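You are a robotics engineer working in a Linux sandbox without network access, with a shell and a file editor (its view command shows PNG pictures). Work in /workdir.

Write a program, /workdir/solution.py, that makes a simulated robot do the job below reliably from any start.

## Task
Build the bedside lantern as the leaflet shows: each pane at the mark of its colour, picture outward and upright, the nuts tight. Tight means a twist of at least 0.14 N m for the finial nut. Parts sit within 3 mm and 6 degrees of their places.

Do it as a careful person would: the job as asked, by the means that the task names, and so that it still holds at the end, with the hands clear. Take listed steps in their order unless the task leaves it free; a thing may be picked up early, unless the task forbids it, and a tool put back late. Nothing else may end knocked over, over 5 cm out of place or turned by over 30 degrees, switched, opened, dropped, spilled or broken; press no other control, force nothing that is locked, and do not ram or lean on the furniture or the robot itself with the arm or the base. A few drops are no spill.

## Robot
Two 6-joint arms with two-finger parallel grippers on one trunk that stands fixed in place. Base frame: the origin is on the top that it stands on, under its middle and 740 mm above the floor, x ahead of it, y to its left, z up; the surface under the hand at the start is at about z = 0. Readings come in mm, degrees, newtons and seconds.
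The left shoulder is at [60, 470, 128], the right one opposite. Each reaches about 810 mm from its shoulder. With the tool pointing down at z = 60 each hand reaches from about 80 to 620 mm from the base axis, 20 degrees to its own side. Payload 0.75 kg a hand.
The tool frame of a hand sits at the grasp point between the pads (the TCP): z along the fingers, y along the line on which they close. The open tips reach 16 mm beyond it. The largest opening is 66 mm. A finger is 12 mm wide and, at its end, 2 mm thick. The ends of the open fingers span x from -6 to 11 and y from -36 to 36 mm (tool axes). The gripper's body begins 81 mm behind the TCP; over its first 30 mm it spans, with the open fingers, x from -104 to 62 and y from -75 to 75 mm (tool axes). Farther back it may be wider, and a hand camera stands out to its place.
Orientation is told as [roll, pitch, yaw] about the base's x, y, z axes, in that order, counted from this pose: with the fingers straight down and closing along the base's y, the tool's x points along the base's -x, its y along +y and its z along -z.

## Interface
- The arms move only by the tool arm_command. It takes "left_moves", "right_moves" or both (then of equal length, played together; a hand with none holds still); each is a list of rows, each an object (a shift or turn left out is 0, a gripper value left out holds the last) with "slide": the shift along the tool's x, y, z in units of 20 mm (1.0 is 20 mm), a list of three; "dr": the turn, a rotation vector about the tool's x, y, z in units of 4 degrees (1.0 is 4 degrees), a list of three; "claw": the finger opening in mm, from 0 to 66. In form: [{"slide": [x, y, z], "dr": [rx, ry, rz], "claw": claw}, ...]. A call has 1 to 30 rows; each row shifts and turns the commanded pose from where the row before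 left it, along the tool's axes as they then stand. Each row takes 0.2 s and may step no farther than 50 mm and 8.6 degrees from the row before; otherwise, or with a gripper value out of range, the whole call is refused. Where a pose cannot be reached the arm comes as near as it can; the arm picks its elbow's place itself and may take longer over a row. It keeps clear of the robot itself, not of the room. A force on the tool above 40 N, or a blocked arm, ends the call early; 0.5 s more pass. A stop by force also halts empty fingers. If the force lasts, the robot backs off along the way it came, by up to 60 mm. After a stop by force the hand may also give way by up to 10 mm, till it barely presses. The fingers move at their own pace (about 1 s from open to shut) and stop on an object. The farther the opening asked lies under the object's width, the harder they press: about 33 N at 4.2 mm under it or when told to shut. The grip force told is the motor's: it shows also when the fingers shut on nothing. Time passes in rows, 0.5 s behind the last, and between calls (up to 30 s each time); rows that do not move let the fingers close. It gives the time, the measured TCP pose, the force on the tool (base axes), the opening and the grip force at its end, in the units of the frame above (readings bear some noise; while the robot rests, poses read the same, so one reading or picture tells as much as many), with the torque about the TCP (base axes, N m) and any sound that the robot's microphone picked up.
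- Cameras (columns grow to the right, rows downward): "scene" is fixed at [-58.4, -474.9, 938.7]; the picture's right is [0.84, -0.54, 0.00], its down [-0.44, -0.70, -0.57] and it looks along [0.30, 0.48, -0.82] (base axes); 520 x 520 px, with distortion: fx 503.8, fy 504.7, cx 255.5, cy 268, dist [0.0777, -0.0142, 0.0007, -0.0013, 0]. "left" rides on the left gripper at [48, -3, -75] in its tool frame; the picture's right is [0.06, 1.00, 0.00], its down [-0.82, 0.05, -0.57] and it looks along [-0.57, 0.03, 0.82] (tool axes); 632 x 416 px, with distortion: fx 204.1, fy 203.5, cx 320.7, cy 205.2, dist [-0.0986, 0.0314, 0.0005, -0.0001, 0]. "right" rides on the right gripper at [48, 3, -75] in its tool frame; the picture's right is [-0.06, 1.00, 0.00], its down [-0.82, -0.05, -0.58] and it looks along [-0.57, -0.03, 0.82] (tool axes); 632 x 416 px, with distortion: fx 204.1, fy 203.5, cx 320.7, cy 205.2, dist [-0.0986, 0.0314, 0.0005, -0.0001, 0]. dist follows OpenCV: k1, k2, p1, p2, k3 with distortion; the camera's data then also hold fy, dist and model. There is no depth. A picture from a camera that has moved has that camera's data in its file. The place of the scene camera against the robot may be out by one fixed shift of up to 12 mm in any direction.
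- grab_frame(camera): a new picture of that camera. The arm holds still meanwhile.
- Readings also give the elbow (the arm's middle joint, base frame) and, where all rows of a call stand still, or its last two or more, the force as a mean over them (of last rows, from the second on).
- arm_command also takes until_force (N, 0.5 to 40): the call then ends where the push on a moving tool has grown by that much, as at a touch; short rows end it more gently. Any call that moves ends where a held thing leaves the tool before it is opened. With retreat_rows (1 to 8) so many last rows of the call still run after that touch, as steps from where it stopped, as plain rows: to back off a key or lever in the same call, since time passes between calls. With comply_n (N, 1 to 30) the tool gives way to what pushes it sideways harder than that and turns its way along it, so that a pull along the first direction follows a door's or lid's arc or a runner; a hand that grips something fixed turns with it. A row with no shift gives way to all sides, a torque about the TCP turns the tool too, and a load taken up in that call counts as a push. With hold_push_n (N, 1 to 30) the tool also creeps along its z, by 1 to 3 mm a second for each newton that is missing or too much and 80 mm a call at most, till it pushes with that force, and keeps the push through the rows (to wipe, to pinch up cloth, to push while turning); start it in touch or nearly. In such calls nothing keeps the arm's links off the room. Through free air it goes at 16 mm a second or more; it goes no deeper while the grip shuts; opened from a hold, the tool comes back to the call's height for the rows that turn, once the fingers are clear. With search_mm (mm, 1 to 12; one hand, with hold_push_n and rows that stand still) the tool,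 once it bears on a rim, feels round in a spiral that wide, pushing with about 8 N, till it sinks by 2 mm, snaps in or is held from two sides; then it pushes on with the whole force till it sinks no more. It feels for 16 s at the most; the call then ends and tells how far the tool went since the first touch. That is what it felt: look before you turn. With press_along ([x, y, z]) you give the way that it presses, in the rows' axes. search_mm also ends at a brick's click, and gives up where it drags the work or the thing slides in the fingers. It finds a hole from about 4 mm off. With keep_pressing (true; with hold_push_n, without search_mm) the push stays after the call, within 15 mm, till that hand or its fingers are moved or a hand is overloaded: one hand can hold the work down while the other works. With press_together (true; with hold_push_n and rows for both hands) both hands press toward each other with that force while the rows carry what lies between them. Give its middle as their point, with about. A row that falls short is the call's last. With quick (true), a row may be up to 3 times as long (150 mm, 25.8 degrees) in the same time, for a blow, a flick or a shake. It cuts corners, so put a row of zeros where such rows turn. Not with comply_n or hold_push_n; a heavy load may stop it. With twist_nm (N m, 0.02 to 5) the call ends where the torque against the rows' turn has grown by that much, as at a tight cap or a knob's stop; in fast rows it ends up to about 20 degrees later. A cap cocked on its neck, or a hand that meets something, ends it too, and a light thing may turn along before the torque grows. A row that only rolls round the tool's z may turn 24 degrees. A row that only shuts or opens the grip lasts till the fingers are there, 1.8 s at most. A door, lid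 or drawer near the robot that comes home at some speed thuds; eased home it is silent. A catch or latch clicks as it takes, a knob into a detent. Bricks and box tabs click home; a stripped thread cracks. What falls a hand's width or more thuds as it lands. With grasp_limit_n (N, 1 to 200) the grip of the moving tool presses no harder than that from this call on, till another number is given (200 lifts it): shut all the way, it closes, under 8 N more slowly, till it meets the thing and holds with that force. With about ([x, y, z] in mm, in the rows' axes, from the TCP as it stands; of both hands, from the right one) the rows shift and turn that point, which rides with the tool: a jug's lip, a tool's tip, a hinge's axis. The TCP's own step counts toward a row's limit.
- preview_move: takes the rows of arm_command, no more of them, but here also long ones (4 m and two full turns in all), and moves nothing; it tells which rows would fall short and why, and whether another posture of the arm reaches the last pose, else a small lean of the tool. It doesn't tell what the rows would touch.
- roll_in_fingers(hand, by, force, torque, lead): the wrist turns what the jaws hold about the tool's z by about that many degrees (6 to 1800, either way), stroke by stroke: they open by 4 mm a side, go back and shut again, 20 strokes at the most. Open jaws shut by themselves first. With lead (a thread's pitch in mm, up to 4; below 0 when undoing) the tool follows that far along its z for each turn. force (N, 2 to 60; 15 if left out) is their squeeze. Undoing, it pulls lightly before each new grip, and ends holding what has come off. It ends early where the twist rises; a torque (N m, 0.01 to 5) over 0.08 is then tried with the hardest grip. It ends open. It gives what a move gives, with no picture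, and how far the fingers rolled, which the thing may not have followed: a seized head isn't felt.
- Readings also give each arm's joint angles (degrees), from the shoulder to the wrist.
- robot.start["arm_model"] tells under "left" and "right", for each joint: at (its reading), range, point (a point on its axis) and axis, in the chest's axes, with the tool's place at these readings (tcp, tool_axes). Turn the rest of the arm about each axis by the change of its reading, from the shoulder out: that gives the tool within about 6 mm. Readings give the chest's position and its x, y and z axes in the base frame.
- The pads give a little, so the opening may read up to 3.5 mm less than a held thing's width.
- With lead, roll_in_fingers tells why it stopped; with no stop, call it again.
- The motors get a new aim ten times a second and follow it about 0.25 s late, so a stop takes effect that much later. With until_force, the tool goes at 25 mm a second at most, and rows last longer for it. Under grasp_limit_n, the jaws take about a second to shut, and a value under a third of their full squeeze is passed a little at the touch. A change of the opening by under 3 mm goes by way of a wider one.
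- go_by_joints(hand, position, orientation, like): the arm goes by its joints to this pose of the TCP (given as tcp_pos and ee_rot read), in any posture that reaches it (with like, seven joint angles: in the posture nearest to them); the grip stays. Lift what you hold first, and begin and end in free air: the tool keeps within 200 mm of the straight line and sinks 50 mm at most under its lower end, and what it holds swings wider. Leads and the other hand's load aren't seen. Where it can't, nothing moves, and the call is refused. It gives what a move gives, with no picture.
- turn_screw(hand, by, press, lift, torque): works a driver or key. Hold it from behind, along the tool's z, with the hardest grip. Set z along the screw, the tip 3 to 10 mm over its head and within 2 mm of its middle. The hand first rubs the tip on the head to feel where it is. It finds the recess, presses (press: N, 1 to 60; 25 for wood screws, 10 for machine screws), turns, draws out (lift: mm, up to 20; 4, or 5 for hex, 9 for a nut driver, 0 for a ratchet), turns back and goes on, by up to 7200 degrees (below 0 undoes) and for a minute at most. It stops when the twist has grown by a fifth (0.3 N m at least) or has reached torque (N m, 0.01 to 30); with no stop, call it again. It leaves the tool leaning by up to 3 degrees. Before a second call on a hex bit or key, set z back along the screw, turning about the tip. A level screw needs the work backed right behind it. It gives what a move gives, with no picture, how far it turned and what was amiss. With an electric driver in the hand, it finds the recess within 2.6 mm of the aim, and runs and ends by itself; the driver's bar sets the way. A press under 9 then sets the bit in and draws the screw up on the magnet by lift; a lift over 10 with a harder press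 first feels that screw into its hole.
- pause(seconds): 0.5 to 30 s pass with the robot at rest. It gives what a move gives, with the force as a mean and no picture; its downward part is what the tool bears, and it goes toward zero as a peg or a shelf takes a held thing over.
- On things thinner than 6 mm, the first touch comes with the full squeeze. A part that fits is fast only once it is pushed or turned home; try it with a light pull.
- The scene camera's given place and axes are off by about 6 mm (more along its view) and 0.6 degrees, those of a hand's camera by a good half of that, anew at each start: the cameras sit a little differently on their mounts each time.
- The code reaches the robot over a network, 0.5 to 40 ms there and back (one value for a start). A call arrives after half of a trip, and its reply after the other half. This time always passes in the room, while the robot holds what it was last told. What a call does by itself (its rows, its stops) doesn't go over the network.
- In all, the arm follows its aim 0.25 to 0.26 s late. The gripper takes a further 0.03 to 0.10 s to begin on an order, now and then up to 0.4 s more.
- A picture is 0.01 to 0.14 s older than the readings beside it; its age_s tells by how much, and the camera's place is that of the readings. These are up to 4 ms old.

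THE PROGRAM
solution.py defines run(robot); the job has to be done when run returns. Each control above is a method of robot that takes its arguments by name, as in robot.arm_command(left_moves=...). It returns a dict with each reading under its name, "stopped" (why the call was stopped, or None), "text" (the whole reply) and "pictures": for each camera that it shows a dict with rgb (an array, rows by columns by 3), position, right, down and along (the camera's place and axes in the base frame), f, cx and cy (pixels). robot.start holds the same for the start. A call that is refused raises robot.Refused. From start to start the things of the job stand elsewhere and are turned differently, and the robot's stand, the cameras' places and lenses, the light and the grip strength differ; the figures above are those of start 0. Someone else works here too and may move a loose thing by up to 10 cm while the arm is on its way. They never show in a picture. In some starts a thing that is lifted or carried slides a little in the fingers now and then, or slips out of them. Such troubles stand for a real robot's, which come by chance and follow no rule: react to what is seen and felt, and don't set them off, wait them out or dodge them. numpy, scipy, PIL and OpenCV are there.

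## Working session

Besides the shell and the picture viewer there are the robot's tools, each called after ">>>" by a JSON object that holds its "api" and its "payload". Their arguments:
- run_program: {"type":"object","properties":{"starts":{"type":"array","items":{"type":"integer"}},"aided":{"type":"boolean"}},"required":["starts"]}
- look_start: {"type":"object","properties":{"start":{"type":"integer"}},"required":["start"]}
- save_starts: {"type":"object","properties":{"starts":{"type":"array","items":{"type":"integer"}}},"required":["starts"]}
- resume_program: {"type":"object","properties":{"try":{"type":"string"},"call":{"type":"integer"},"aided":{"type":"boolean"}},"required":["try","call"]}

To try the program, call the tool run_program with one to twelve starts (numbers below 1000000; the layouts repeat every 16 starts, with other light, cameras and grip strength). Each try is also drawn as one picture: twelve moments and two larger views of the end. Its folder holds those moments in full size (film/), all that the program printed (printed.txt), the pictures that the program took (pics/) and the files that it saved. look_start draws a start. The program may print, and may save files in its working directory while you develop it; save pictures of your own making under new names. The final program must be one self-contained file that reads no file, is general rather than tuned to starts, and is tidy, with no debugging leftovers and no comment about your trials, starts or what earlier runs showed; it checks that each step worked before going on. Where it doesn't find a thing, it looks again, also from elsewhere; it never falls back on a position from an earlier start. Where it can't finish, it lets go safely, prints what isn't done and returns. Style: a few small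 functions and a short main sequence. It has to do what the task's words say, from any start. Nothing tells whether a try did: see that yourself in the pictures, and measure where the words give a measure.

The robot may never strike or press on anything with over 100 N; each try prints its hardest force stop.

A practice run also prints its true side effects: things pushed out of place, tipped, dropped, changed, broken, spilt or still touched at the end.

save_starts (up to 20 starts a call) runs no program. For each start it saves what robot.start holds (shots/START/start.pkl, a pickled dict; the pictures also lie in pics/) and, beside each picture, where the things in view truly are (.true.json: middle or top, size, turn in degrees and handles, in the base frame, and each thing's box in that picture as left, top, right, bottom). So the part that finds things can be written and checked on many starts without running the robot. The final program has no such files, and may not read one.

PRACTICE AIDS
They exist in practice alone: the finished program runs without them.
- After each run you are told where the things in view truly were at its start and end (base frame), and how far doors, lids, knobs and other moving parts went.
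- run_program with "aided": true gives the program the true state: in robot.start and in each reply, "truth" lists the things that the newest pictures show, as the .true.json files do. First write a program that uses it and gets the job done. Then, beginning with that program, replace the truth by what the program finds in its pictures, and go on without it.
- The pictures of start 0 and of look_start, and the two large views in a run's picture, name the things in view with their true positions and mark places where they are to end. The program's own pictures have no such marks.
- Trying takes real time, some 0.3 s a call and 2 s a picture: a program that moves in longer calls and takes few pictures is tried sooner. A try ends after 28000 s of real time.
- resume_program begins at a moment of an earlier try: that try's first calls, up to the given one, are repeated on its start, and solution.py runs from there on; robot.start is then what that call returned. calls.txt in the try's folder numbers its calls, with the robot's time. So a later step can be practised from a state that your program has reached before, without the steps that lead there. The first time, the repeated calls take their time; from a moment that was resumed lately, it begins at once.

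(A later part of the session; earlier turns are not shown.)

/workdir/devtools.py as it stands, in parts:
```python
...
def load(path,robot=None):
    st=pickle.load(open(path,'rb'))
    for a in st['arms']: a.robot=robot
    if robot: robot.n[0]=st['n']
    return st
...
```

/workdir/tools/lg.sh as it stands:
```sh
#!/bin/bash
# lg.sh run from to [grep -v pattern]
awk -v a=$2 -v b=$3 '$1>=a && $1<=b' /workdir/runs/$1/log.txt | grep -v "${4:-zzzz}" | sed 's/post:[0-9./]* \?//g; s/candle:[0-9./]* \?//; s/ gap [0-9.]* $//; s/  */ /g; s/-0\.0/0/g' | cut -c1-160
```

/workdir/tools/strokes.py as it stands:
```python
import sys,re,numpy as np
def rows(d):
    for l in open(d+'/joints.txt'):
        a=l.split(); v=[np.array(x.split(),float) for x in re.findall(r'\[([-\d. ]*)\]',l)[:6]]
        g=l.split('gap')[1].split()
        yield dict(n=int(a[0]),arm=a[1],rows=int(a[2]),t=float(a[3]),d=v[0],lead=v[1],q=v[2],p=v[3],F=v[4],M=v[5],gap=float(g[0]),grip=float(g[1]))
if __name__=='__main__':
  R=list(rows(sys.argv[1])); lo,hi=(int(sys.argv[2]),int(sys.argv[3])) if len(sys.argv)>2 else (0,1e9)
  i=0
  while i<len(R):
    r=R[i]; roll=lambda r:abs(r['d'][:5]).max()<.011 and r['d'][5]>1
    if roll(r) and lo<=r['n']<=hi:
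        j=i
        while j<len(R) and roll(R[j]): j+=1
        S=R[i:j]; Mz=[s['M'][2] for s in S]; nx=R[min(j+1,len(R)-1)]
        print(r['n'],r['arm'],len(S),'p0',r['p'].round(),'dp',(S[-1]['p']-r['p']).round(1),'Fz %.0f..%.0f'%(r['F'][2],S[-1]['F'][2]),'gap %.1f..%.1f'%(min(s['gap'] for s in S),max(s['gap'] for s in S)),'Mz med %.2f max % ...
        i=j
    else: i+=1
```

```bash
cd /workdir; tools/lg.sh 043_start103 452 506 "look . *$" | sed 's/true.*//' | cut -c1-130; awk '$1>=460 && $1<=471' runs/043_start103/joints.txt | cut -c1-190 | sed 's/ M \[.*//'
```

```text
452 look l yellow:1.00/0.2
452 look r yellow:0.86/0.4
452 CHECK_HOLD l t 476.5 gap 2.0 [167.6 -22.5 278.1] [0.7 0.2 -0.3 -1.1 0.9 0.2] 
457 track l 0.90 [0 -0.2 0.1 0 -0.1 0] tilt 0.3
457 track r 0.86 [0.0 0.1 0.0 0 0.0 0] tilt 0.2
457 look l 
457 look r yellow:0.79/0.3 
459 steer 2 moves, left [-0.1 0.4 -3.8 0.4 -0.1 0.0]
460 along 119 at [0.1 -2.6 121.6] [-1.3 -0.1 0.1] F [1 -2 3]
462 steer 2 moves, left [0.1 -0.2 -1.3 0 -0.1 -0.2]
463 along 114.5 at [-0.2 -0.6 115.7] [-0.3 0 -0.2] F [-2 9 -2]
464 along 110 at [-0.2 -1.3 115.8] [-0.2 0 -0.2] F [-2 11 3]
465 along 110 at [-0.2 -3.1 115.4] [-0.5 -0.1 -0.3] F [-1 8 9]
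466 along 110 at [-0.3 -3.1 115.7] [-0.3 -0.1 -0.3] F [-1 12 11]
467 WIGGLE F [-0 4 18]
468 along 110 at [-1.4 -2.5 114.4] [0.0 0.1 -0.1] F [-3 15 13]
470 track l 0.88 [-0.3 -0.1 0.2 0.2 -0.1 0.1] tilt 0.2
470 track r 0.87 [0.1 -0.1 0.0 0.1 0.0 0.0] tilt 0.2
470 look l 
470 look r yellow:0.52/0.2 
472 look l yellow:0.97/0.9
472 look r yellow:0.73/2.7
472 CHECK_HOLD l t 496.8 gap 2.0 [166.3 -23.2 241.6] [1.0 0.4 0.2 -1.4 -0.7 0.1] 
472 NOTIN yellow pane depth 116 at [-0.5 -4.2 112.8] [-1.8 -0.2 -0.1] 
474 along 143.8 at [-0.7 -5.8 142.8] [-2.3 -0.1 -0.4] F [-2 11 -7]
474 INSERT yellow pane l aside [0.5 0.6 0.0]
476 track l 0.84 [0.0 0.2 0 -0.1 0 0.1] tilt 0.3
476 track r 0.87 [-0.1 -0.2 -0.1 -0.1 0.1 0] tilt 0.2
476 look l 
476 look r yellow:0.78/0.2 
478 look l yellow:0.93/0.1
478 look r yellow:0.79/0.7
478 CHECK_HOLD l t 500.4 gap 2.0 [165.8 -24.3 272.1] [1.3 0.4 -0.7 -1.3 -1.3 0.1] 
483 track l 0.90 [0.2 -0.3 0.0 0 0 0.2] tilt 0.2
483 track r 0.87 [-0.1 0.1 0 0 0.0 -0.1] tilt 0.2
483 look l 
483 look r yellow:0.76/0.3 
489 steer 6 moves, left [-0.7 2.3 -3.1 0.7 0.3 0.0]
490 along 119 at [0.0 3.3 121.6] [-0.3 0.3 0.0] F [0 1 0]
496 steer 6 moves, left [0.3 0.1 -4.3 0.5 -0.1 0]
497 along 114.5 at [-0.6 1.8 117.4] [0 0.2 -0.1] F [-0 3 -1]
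498 along 110 at [-1.2 0.8 115.9] [0.1 0.4 -0.1] F [-2 9 2]
499 along 110 at [-1.0 0.4 115.9] [0.1 0.3 -0.1] F [-2 4 11]
500 WIGGLE F [0 3 7]
501 along 110 at [-1.2 -1.8 113.5] [0.2 0.4 -0.1] F [-2 9 9]
502 along 110 at [-1.2 -1.9 113.5] [0.2 0.4 0.0] F [-0 -2 19]
504 track l 0.85 [-0.1 0.1 0 0.0 0 0] tilt 0.2
504 track r 0.88 [0 0 -0.1 0.0 0.1 0.0] tilt 0.2
504 look l 
504 look r yellow:0.48/0.2 
506 look l yellow:0.94/0.1
506 look r yellow:0.67/3.5
506 CHECK_HOLD l t 521.9 gap 2.0 [166.9 -24.5 240.5] [1.7 0.5 -0.5 -1.2 -3.7 0.1] 
506 NOTIN yellow pane depth 116 at [-1.3 -6.1 112.5] [-2.3 0.5 -0.1] 
460 l 1 488.3 d [0.00 0.25 -0.00 0.00 -0.00 -0.00] lead [-0.19 -0.59 -0.16 0.20 0.16 0.02] q [-78 34 44 1 91 1] p [167.3 -20.5 249.5] F [1 -2 3]
461 l 1 489.1 d [-0.00 -0.01 0.03 -0.03 0.85 0.05] lead [-0.19 -0.63 -0.28 0.16 0.30 0.06] q [-78 34 45 1 92 1] p [166.7 -17.9 247.8] F [0 1 0]
462 l 1 489.8 d [-0.00 0.01 -0.01 -0.06 -0.57 0.02] lead [-0.19 -0.64 -0.27 0.15 0.02 -0.12] q [-78 34 45 1 91 1] p [166.8 -18.9 248.1] F [-0 3 0]
463 l 1 490.7 d [0.00 0.66 -0.00 -0.00 -0.00 -0.00] lead [-0.22 -0.46 -0.37 0.24 0.20 -0.14] q [-78 35 45 1 91 1] p [167.0 -20.3 243.4] F [-2 9 -2]
464 l 1 491.5 d [0.00 0.65 -0.00 -0.00 0.00 -0.00] lead [-0.21 -0.11 0.12 0.24 -0.09 -0.14] q [-78 35 44 1 91 1] p [167.1 -21.1 243.4] F [-2 11 3]
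465 l 1 492.2 d [0.00 0.65 -0.00 0.00 0.00 -0.00] lead [-0.17 0.49 0.11 0.16 0.28 -0.19] q [-78 35 44 1 91 1] p [167.3 -22.4 243.1] F [-1 8 9]
466 l 1 492.9 d [0.00 0.61 -0.00 -0.00 -0.00 -0.00] lead [-0.15 0.80 0.67 0.15 -0.18 -0.18] q [-78 35 44 1 91 1] p [167.2 -22.8 243.4] F [-1 12 11]
467 l 13 496.1 d [0.00 -0.00 0.00 -0.00 -0.00 -0.00] lead [-0.15 0.58 0.79 0.38 -0.50 0.21] q [-78 36 44 0 92 1] p [166.4 -22.6 242.0] F [-0 4 18]
468 l 1 496.8 d [0.00 0.50 -0.00 -0.00 -0.00 -0.00] lead [-0.13 1.12 0.72 0.31 -0.36 0.04] q [-78 36 44 1 92 1] p [166.5 -22.8 242.0] F [-3 15 13]
```

```bash
cd /workdir; sed -n 1,30p tools/replay.py; cat > /tmp/dips.py <<'EOF'
import sys,glob,pickle,re; sys.path[:0]=['/workdir','/workdir/tools']
from strokes import *
np.set_printoptions(suppress=True,linewidth=200,precision=2)
def recs(d):
    f=open(d+'/replies.pkl','rb'); out=[None]; pickle.load(f)
    while True:
        try: out.append(pickle.load(f))
        except EOFError: return out
if __name__=='__main__':
  d=sys.argv[1]; R=recs(d); J={r['n']:r for r in rows(d)}
  for n in range(int(sys.argv[2]),int(sys.argv[3])):
    k,kw,r=R[n]
    if n in J: j=J[n]; h='left' if j['arm']=='l' else 'right'; print(n,j['rows'],r['clock'],'d',j['d'],'q',r[h+'_joint angles'],r[h+'_tcp_pos'],r[h+'_ee_rot'])
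    else: print(n,k,kw,{a:b for a,b in r.items() if a!='pictures'} if 0 else '', [np.round(p['position'],1) for p in r.get('pictures',{}).values()])
EOF
python3 /tmp/dips.py runs/043_start103 453 465 | tr -d ','; python3 /tmp/dips.py runs/043_start103 479 499 | tr -d ','
```

```text
"""replay(run, upto): re-runs the program of a run on its recorded replies; raises Done after call `upto`."""
import sys,pickle,os,types,cv2,numpy as np
def use_old(run):
    m=types.ModuleType('main'); sys.modules['main']=m; exec(compile(open(f'/workdir/runs/{run}/main_copy.txt').read(),f'/workdir/runs/{run}/main_copy.txt','exec'),m.__dict__); return m
class Done(BaseException): pass
def records(run):
    f=open(f'/workdir/runs/{run}/replies.pkl','rb'); st=pickle.load(f); R=[]
    while True:
        try: R.append(pickle.load(f))
        except EOFError: return st,R
class Tape:
    class Refused(Exception): pass
    def __init__(s,run,n=0,upto=10**9,strict=True):
        s.run=run; s.start,s.R=records(run); s.n=[n]; s.upto=upto; s.strict=strict
        d=f'/workdir/runs/{run}/pics/'; F=sorted((f for f in os.listdir(d) if f.endswith('.png') and not f.startswith('000_')),key=lambda f:int(f.split('_')[0]))
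        s.files=dict(zip([i+1 for i,x in enumerate(s.R) if x[0]=='grab_frame'],[d+f for f in F]))
    def __reduce__(s): return (int,())
    def __getattr__(s,k):
        if k.startswith('_'): raise AttributeError(k)
        def call(**kw):
            if s.n[0]>=min(s.upto,len(s.R)): raise Done
            k0,kw0,r=s.R[s.n[0]]; s.n[0]+=1; r=dict(r,text='')
            assert not s.strict or (k0==k and kw0.keys()==kw.keys()),('diverged',s.n[0],k,k0)
            if k0=='grab_frame':
                c=kw0['camera']; r['pictures']={c:dict(r['pictures'][c],rgb=cv2.imread(s.files[s.n[0]])[...,::-1].copy())}
            return r
        return call
def locals_at(tb):
    out={}
    while tb: out[tb.tb_frame.f_code.co_name]=dict(tb.tb_frame.f_locals); tb=tb.tb_next
453 3 483.8 d [-0.07 -6.59 12.    0.53 -7.62  0.15] q [77.9 21.1 0.0 55.7 -0.5 92.0 -1.1] [165.4 -13.2 258.8] [0.7 -11.2 -79.0]
454 3 484.9 d [-0.1   2.32 -1.13  0.04 -0.43 -0.31] q [78.0 21.9 0.0 55.4 -0.5 91.5 -1.0] [165.4 -17.3 254.4] [0.7 -11.2 -78.9]
455 2 485.8 d [ 0.03  0.88  0.69 -0.01 -0.01  0.05] q [78.0 22.5 0.0 55.8 -0.5 91.1 -1.0] [166.2 -19.2 247.2] [0.6 -10.7 -78.9]
456 grab_frame {'camera': 'left'}  [array([150.3  40.3 310.6])]
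457 grab_frame {'camera': 'right'}  [array([ -15.9 -190.   257.1])]
458 1 486.8 d [-0.   -0.    0.01  0.09  0.66  0.19] q [78.1 22.9 0.0 55.8 -0.7 92.1 -0.9] [165.3 -16.7 243.1] [0.9 -9.3 -79.0]
459 1 487.6 d [-0.    0.   -0.04 -0.04 -0.99  0.02] q [78.1 22.9 0.0 55.8 -0.7 91.4 -0.9] [165.6 -18.9 243.1] [0.9 -9.9 -79.0]
460 1 488.3 d [ 0.    0.25 -0.    0.   -0.   -0.  ] q [78.1 22.9 0.0 55.8 -0.7 90.8 -0.9] [166.2 -21.2 243.6] [0.9 -10.5 -79.0]
461 1 489.1 d [-0.   -0.01  0.03 -0.03  0.85  0.05] q [78.1 23.0 0.0 55.8 -0.7 91.6 -0.9] [165.7 -18.5 242.0] [0.9 -9.6 -79.0]
462 1 489.8 d [-0.    0.01 -0.01 -0.06 -0.57  0.02] q [78.1 23.0 0.0 55.8 -0.7 91.3 -1.2] [165.8 -19.6 242.2] [0.9 -9.9 -79.2]
463 1 490.7 d [ 0.    0.66 -0.   -0.   -0.   -0.  ] q [78.1 23.6 0.0 55.8 -0.6 91.2 -1.2] [166.0 -20.9 237.5] [0.8 -9.5 -79.2]
464 1 491.5 d [ 0.    0.65 -0.   -0.    0.   -0.  ] q [78.1 23.9 0.0 55.3 -0.6 91.5 -1.2] [166.1 -21.7 237.5] [0.8 -9.4 -79.2]
479 3 502.6 d [ 0.44 -4.26  6.77 -0.19 -3.02 -0.07] q [77.9 24.0 0.0 50.8 -0.3 96.1 -0.8] [165.2 -16.2 259.2] [0.5 -9.1 -78.7]
480 3 503.7 d [-0.06  1.94  0.42  0.03 -0.45  0.14] q [77.9 24.5 0.0 51.3 -0.4 95.7 -0.9] [166.0 -17.6 251.9] [0.5 -8.4 -78.7]
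481 2 504.6 d [-0.16  0.65  0.03  0.03 -0.15  0.05] q [77.9 25.1 0.0 51.4 -0.4 95.5 -0.9] [166.3 -19.1 247.3] [0.5 -8.1 -78.7]
482 grab_frame {'camera': 'left'}  [array([151.5  37.6 313.6])]
483 grab_frame {'camera': 'right'}  [array([ -15.7 -190.8  257.2])]
484 1 505.6 d [-0.   -0.    0.   -0.12  0.28  0.07] q [77.9 25.4 0.0 51.3 -0.1 95.9 -1.2] [165.5 -18.6 244.4] [0.3 -7.4 -79.0]
485 1 506.4 d [ 0.   -0.01 -0.    0.26 -0.47 -0.35] q [77.9 25.4 0.0 51.3 -0.1 95.8 -0.9] [165.6 -19.1 244.5] [0.2 -7.5 -78.7]
486 1 507.1 d [ 0.    0.01 -0.02  0.25 -0.18  0.08] q [77.9 25.4 0.0 51.3 -0.4 95.3 -0.9] [166.7 -20.7 244.8] [0.5 -8.0 -78.7]
487 1 507.9 d [-0.   -0.    0.02 -0.13  0.63  0.05] q [77.9 25.4 0.0 51.3 -0.4 95.5 -0.9] [166.6 -20.3 244.6] [0.5 -7.9 -78.7]
488 1 508.6 d [-0.   -0.    0.   -0.13  0.22  0.06] q [77.9 25.4 0.0 51.4 -0.4 95.5 -0.8] [166.4 -19.9 244.5] [0.5 -7.8 -78.7]
489 1 509.5 d [-0.   -0.    0.   -0.09  0.1   0.07] q [77.9 25.4 0.0 51.4 -0.3 96.1 -0.8] [165.4 -18.3 243.9] [0.3 -7.2 -78.7]
490 1 510.3 d [ 0.    0.35 -0.   -0.   -0.   -0.  ] q [77.9 25.4 0.0 51.4 -0.3 96.1 -0.8] [165.5 -18.3 243.5] [0.3 -7.2 -78.7]
491 1 511.0 d [-0.    0.   -0.03  0.21 -0.77  0.09] q [77.9 25.6 0.0 51.4 -0.3 95.7 -0.8] [165.8 -20.0 242.0] [0.3 -7.3 -78.7]
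492 1 511.7 d [-0.    0.   -0.01  0.2  -0.1   0.08] q [78.0 25.7 0.0 51.3 -0.9 95.6 -0.8] [167.7 -20.2 242.3] [1.0 -7.5 -78.7]
493 1 512.5 d [-0.   -0.    0.01 -0.65  0.19  0.02] q [78.0 25.7 0.0 51.3 -0.1 95.5 -1.1] [164.8 -21.1 242.0] [0.2 -7.5 -79.1]
494 1 513.2 d [ 0.   -0.02  0.02  0.61  0.3  -0.46] q [78.0 25.7 0.0 51.3 -0.7 95.8 -0.9] [166.5 -19.7 241.6] [0.8 -7.2 -78.8]
495 1 514.0 d [-0.    0.   -0.   -0.32 -0.35 -0.05] q [78.0 26.0 0.0 51.0 -0.6 95.8 -0.6] [166.7 -21.2 240.9] [0.7 -7.3 -78.5]
496 1 514.8 d [-0.    0.01 -0.   -0.18  0.38  0.41] q [78.0 26.0 0.0 51.3 -0.6 95.7 -0.9] [166.3 -20.8 239.2] [0.7 -7.0 -78.8]
497 1 515.5 d [ 0.    0.33 -0.   -0.   -0.   -0.  ] q [78.0 26.0 0.0 51.3 -0.3 95.9 -0.9] [165.2 -20.4 239.2] [0.4 -6.9 -78.8]
498 2 516.5 d [ 0.    0.84 -0.    0.    0.   -0.  ] q [78.0 26.3 0.0 51.1 -0.1 95.8 -0.9] [165.2 -21.6 237.6] [0.2 -6.8 -78.8]
```

```bash
cd /workdir; ls; wc -l src/*.py main.py
```

```text
__pycache__
build.sh
dev.py
devtools.py
kin.py
main.py
old
pics
runs
shots
solution.py
src
start0
tools
vis0.py
vis1.py
   118 src/a_geometry.py
   124 src/b_shapes.py
   246 src/c_vision.py
   242 src/d_arm.py
   309 src/e_look.py
   129 src/f_plan.py
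   241 src/g_handle.py
   201 src/h_steps.py
  1610 main.py
  3220 total
```

```bash
cd /workdir; cat src/d_arm.py
```

```text
# ---------------------------------------------------------------- the arms

REACH_OF_JOINTS = np.array([9, 9, 7, 4, 4, 2])


class Arm:
    """One arm: its calibrated tool and camera, and its motion."""

    def __init__(self, robot, scene, name):
        self.robot, self.scene, self.name = robot, scene, name
        self.side = 1 if name == "left" else -1
        self.root = pose((60, 470 * self.side, 128))
        self.other, self.mount, self.tension = None, None, np.zeros(6)
        scene.fixtures.append((ARM_FOOT, self.root))
        self.stand = Node(scene, None, self.root, (4, 2, 1.5, 0.25, 0.25, 0.25))
        self.joints = Joints(scene, self.stand, slack=(0.8, 0.5, 0.5, 2.5, 1.5, 2.5))
        self.tool = Node(scene, self.joints, slack=(0.5, 0.5, 0.7, 0.15, 0.15, 0.15))
        picture = robot.start["pictures"][name]
        self.note(robot.start)
        self.command, self.claw, self.in_step = self.reading, 66, False
        self.camera = Node(scene, self.tool, inv(self.reading) @ camera_pose(picture), (2.5, 2.5, 5, 0.3, 0.3, 0.3))

    def note(self, reply):
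        self.reply, self.stopped = reply, bool(reply.get("stopped")) or "out of reach" in reply.get("text", "")
        turn = Rotation.from_euler("xyz", reply[self.name + "_ee_rot"], degrees=True).as_rotvec(degrees=True)
        self.follow(pose(reply[self.name + "_tcp_pos"], turn) @ pose(turn=180 * Y))
        self.gap, self.squeeze = reply[self.name + "_finger_gap"], reply[self.name + "_grip_force"]
        self.force, self.twist = np.array(reply[self.name + "_contact_force"]), reply[self.name + "_moment"][2]

    def follow(self, reading):
        angles = joint_angles(self.root, reading)
        if self.joints.angles.any():
            travel = min(norm((angles - self.joints.angles) * (2, 2, 2, 1, 1, 1)) / 150, 1)
            self.tool.loosen(np.array([0.25, 0.25, 0.25, 0.06, 0.06, 0.06]) * math.sqrt(travel))
        self.reading, self.joints.angles = reading, angles

    def solve(self, tool):
        """The joint readings at which the tool truly has this pose."""
        return joint_angles(self.stand.local, tool @ inv(self.tool.local), 13) - self.joints.offsets

    def tool_at(self, angles):
        return joint_frames(self.stand.local, angles + self.joints.offsets)[-1] @ self.tool.local

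    def range_to(self, frame):
        return norm((frame - self.root)[:2, 3])

    def reaches(self, tool):
        angles = self.solve(tool)
        return bool(np.all((LOWEST <= angles) & (angles <= HIGHEST)))

    def play(self, path, claw=None):
        """Commands a list of joint angles, one for each row. Tells if the arm has followed."""
        self.claw = self.claw if claw is None else claw
        for batch in itertools.batched(path, 30):
            rows = []
            for angles in batch:
                goal = joint_frames(self.root, angles)[-1]
                step, self.command = unpose(inv(self.command) @ goal), goal
                rows.append({"slide": list(step[:3] / 20), "dr": list(step[3:] / 4), "claw": self.claw})
            try:
                self.note(self.robot.arm_command(**{self.name + "_moves": rows}))
            except self.robot.Refused:
                self.stopped = True
            if self.stopped:
                self.command, self.in_step = self.reading, False
                return False
        return True

    def get_in_step(self):
        """After a stop the robot's own aim is known only roughly; an absolute move sets it anew."""
        turn = Rotation.from_matrix((self.command @ pose(turn=180 * Y))[:3, :3]).as_euler("xyz", degrees=True)
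        with contextlib.suppress(self.robot.Refused):
            self.note(self.robot.go_by_joints(hand=self.name, position=list(self.command[:3, 3]), orientation=list(turn),
                                              like=self.reply[self.name + "_joint angles"]))
            self.in_step = True

    @property
    def held(self):
        return [thing for thing in self.scene.things if thing.parent is self.tool]

    @property
    def aim(self):
        return joint_angles(self.root, self.command)

    @property
    def lead(self):
        return self.aim - self.joints.angles - self.allowance(self.joints.angles)

    def allowance(self, angles):
        """How far the command has to lie ahead of the joints, against their friction and the arm's weight."""
        upper, fore = np.sin(np.cumsum(angles[1:3]) * RAD)
        load = upper + 0.75 * fore
        return self.tension * (0.1, 0.05 + 0.5 * abs(load), 0.48, 0.1, 0.15, 0.08) - (0, 0.95 * load, 0.5 * fore, 0, 0, 0)

    def rows(self, waypoints, pace, lead=0):
        """Commands, row by row, for a way through the waypoints at about this many mm a row, with a soft start and stop."""
        fine = [self.aim]
        for start, goal in itertools.pairwise([self.joints.angles, *waypoints]):
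            count = 1 + int(abs(goal - start).max() / 2)
            for angles in np.linspace(start, goal, count + 1)[1:]:
                self.tension = np.clip(self.tension + (goal - start) / count / 0.12, -1, 1)
                fine.append(angles + self.allowance(angles) + lead)
        frames = [joint_frames(self.root, angles)[-1] for angles in fine]
        steps = np.array([unpose(inv(a) @ b) for a, b in zip(frames, frames[1:])])
        cost = np.r_[0, np.cumsum(np.maximum(norm(steps[:, :3], axis=1) / pace, norm(steps[:, 3:], axis=1) / 8) + 1e-6)]
        speed = np.ones(1) if cost[-1] <= 0.5 else np.r_[0.5, np.ones(max(math.ceil(cost[-1] - 1), 0)), 0.5]
        marks = np.cumsum(speed) / speed.sum() * cost[-1]
        return list(np.array([np.interp(marks, cost, column) for column in np.array(fine).T]).T)

    def body(self, angles, claw):
        frames = joint_frames(self.stand.local, angles + self.joints.offsets)
        tool = frames[-1] @ self.tool.local
        return [(jaws(round(claw)), tool), (HOUSING, tool), (ARM_TUBE, frames[3])]

    def clearance(self, angles, claw, alone=False):
        """The distance between the arm, with what it holds, and all else."""
        body = self.body(angles, claw) + [(thing.shape, self.tool_at(angles) @ thing.local) for thing in self.held]
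        other = [] if alone else self.other.body(self.other.joints.angles, self.other.gap)
        return min(self.scene.clearance(body, self.held), gap_among(body, other) - 25)

    def raised(self, tool, height):
        """This pose higher up, drawn in toward the shoulder as far as the reach demands."""
        inward = unit((self.root[:3, 3] - tool[:3, 3]) * (1, 1, 0))
        poses = (shifted(tool, height * Z + step * inward) for step in range(0, 200, 10))
        return next(filter(self.reaches, poses), tool)

    def route(self, tool, claw):
        """Joint waypoints of a clear way to this pose, or None."""
        start, goal = self.joints.angles, self.solve(tool)
        if self.clearance(goal, claw) < 3:
            return None
        at_ends = min(self.clearance(start, claw), self.clearance(goal, claw)) - 1.5

        @functools.cache
        def clear(a, b, needed):
            steps = list(np.linspace(a, b, 2 + int(norm(np.subtract(b, a) * REACH_OF_JOINTS) / 20)))
            return all(self.clearance(angles, claw) > needed for angles in steps[3::4] + steps)

        lifts = sorted(itertools.product((0, 40, 90, 160, 240), repeat=2), key=sum)
        detours = [[], [self.home], *([pointing((x, y * self.side, 300), -60 * self.side, 30)] for x in (280, 400) for y in (150, 0))]
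        for margin, detour, (up, down) in itertools.product((14, 6), detours, lifts):
            way = [start, *map(self.solve, (self.raised(self.tool.world, up), *detour, self.raised(tool, down))), goal]
            if all(clear(tuple(a), tuple(b), min(margin, at_ends)) for a, b in itertools.pairwise(way)):
                return way[1:]
        return None

    def try_travel(self, tool, claw=None):
        """By a clear way to a true tool pose. Tells if there was a way."""
        if not self.in_step:
            self.get_in_step()
        way = self.route(tool, max(self.gap, claw or 0))
        if way is None:
            return False
        path = self.rows(way, 35)
        if not self.play(path + path[-1:], claw):
            raise Mishap(f"the {self.name} arm was stopped on its way")
        return True

    def travel(self, tool, claw=None):
        """Goes to a pose, and to that end sends the arms home if they are in each other's way."""
        for mover in (self.other, self, self.other, self):
            if self.try_travel(tool, claw):
                return
            if mover.away:
                mover.try_travel(mover.home)
        raise Mishap(f"the {self.name} arm finds no clear way")

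    @property
    def home(self):
        return pointing((135, 345 * self.side, 280), -60 * self.side)

    @property
    def away(self):
        return norm(self.tool.world - self.home) > 40

    def park(self):
        if self.away:
            self.travel(self.home)

    def slide(self, tool):
        """On a straight line to a true tool pose, keeping up whatever lead the command has over the joints."""
        lead, start = self.lead, self.tool.world
        count = 1 + int(norm(tool[:3, 3] - start[:3, 3]) / 10)
        return self.play(self.rows([self.solve(between(start, tool, (k + 1) / count)) for k in range(count)], 12, lead))

    def relax(self):
        """Takes the command back to the joints, so that the hand presses on nothing."""
        self.tension = np.zeros(6)
        self.play(self.rows([self.joints.angles], 12))

    def press(self):
        """Bears straight down from the shoulder and the elbow alone, too lightly for the held thing to slip."""
        for _ in range(3):
            if abs(missing := 0.42 * min(self.squeeze, 33) - self.force[2]) > 2.5:
                self.play([self.aim + np.clip(missing, -15, 15) * np.array([0, 0.08, 0.04, 0, 0, 0])])

    def shift(self, way):
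        return self.slide(shifted(self.tool.world, way))

    def before_dip(self, frame, drop):
        """The pose from which a dip by so much leads to this frame."""
        shoulder = self.stand.local @ pose(turn=(self.joints.angles + self.joints.offsets)[0] * Z)
        return shoulder @ pose(turn=-drop / self.range_to(frame) / RAD * Y) @ inv(shoulder) @ frame

    def dip(self, drop):
        """Lowers the hand from the shoulder alone, so that no other joint slips and the hand keeps its line."""
        goal = self.joints.angles + (0, drop / self.range_to(self.tool.world) / RAD, 0, 0, 0, 0)
        return self.play(self.rows([goal], 12, self.lead))

    def steer(self, local, target, tolerance=0.5):
        """Swings a frame that rides on the tool over a target from the wrist alone, whose light joints stick the least."""
        for _ in range(6):
            tool = self.tool.world
            frame, wrist = tool @ local, moved(tool, -HAND * Z)
            error = np.r_[(target - frame)[:2, 3], 0, 0.8 * unpose(target @ inv(frame))[5]]
            effect = np.c_[np.cross(np.eye(3), frame[:3, 3] - wrist) * RAD * (1, 1, 0.3), 0.8 * Z].T
            turn = np.linalg.lstsq(effect, error)[0]
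            if norm(effect @ turn) < tolerance:
                return
            self.slide(pose(wrist, turn) @ pose(-wrist) @ tool)

    def wiggle(self):
        """Small circles of the wrist, which free a part that has caught in its guides."""
        angles = np.arange(12) * math.pi / 3
        self.play([*self.aim + np.c_[np.zeros((12, 3)), np.sin(angles), np.cos(angles), 1.5 * np.sin(angles / 2)], self.aim])

    def roll(self, angle):
        """Turns the last joint alone."""
        start = self.aim
        return self.play(np.linspace(start, np.r_[start[:5], angle], 2 + int(abs(angle - start[5]) / 22.5))[1:])

    def grip(self, claw):
        self.play([self.aim] * 3, claw)

    def photo(self):
        picture = self.robot.grab_frame(camera=self.name)["pictures"][self.name]
        if self.mount is None:
            self.mount = inv(self.reading) @ camera_pose(picture)
        self.follow(camera_pose(picture) @ inv(self.mount))
        return Photo(picture, self)
```

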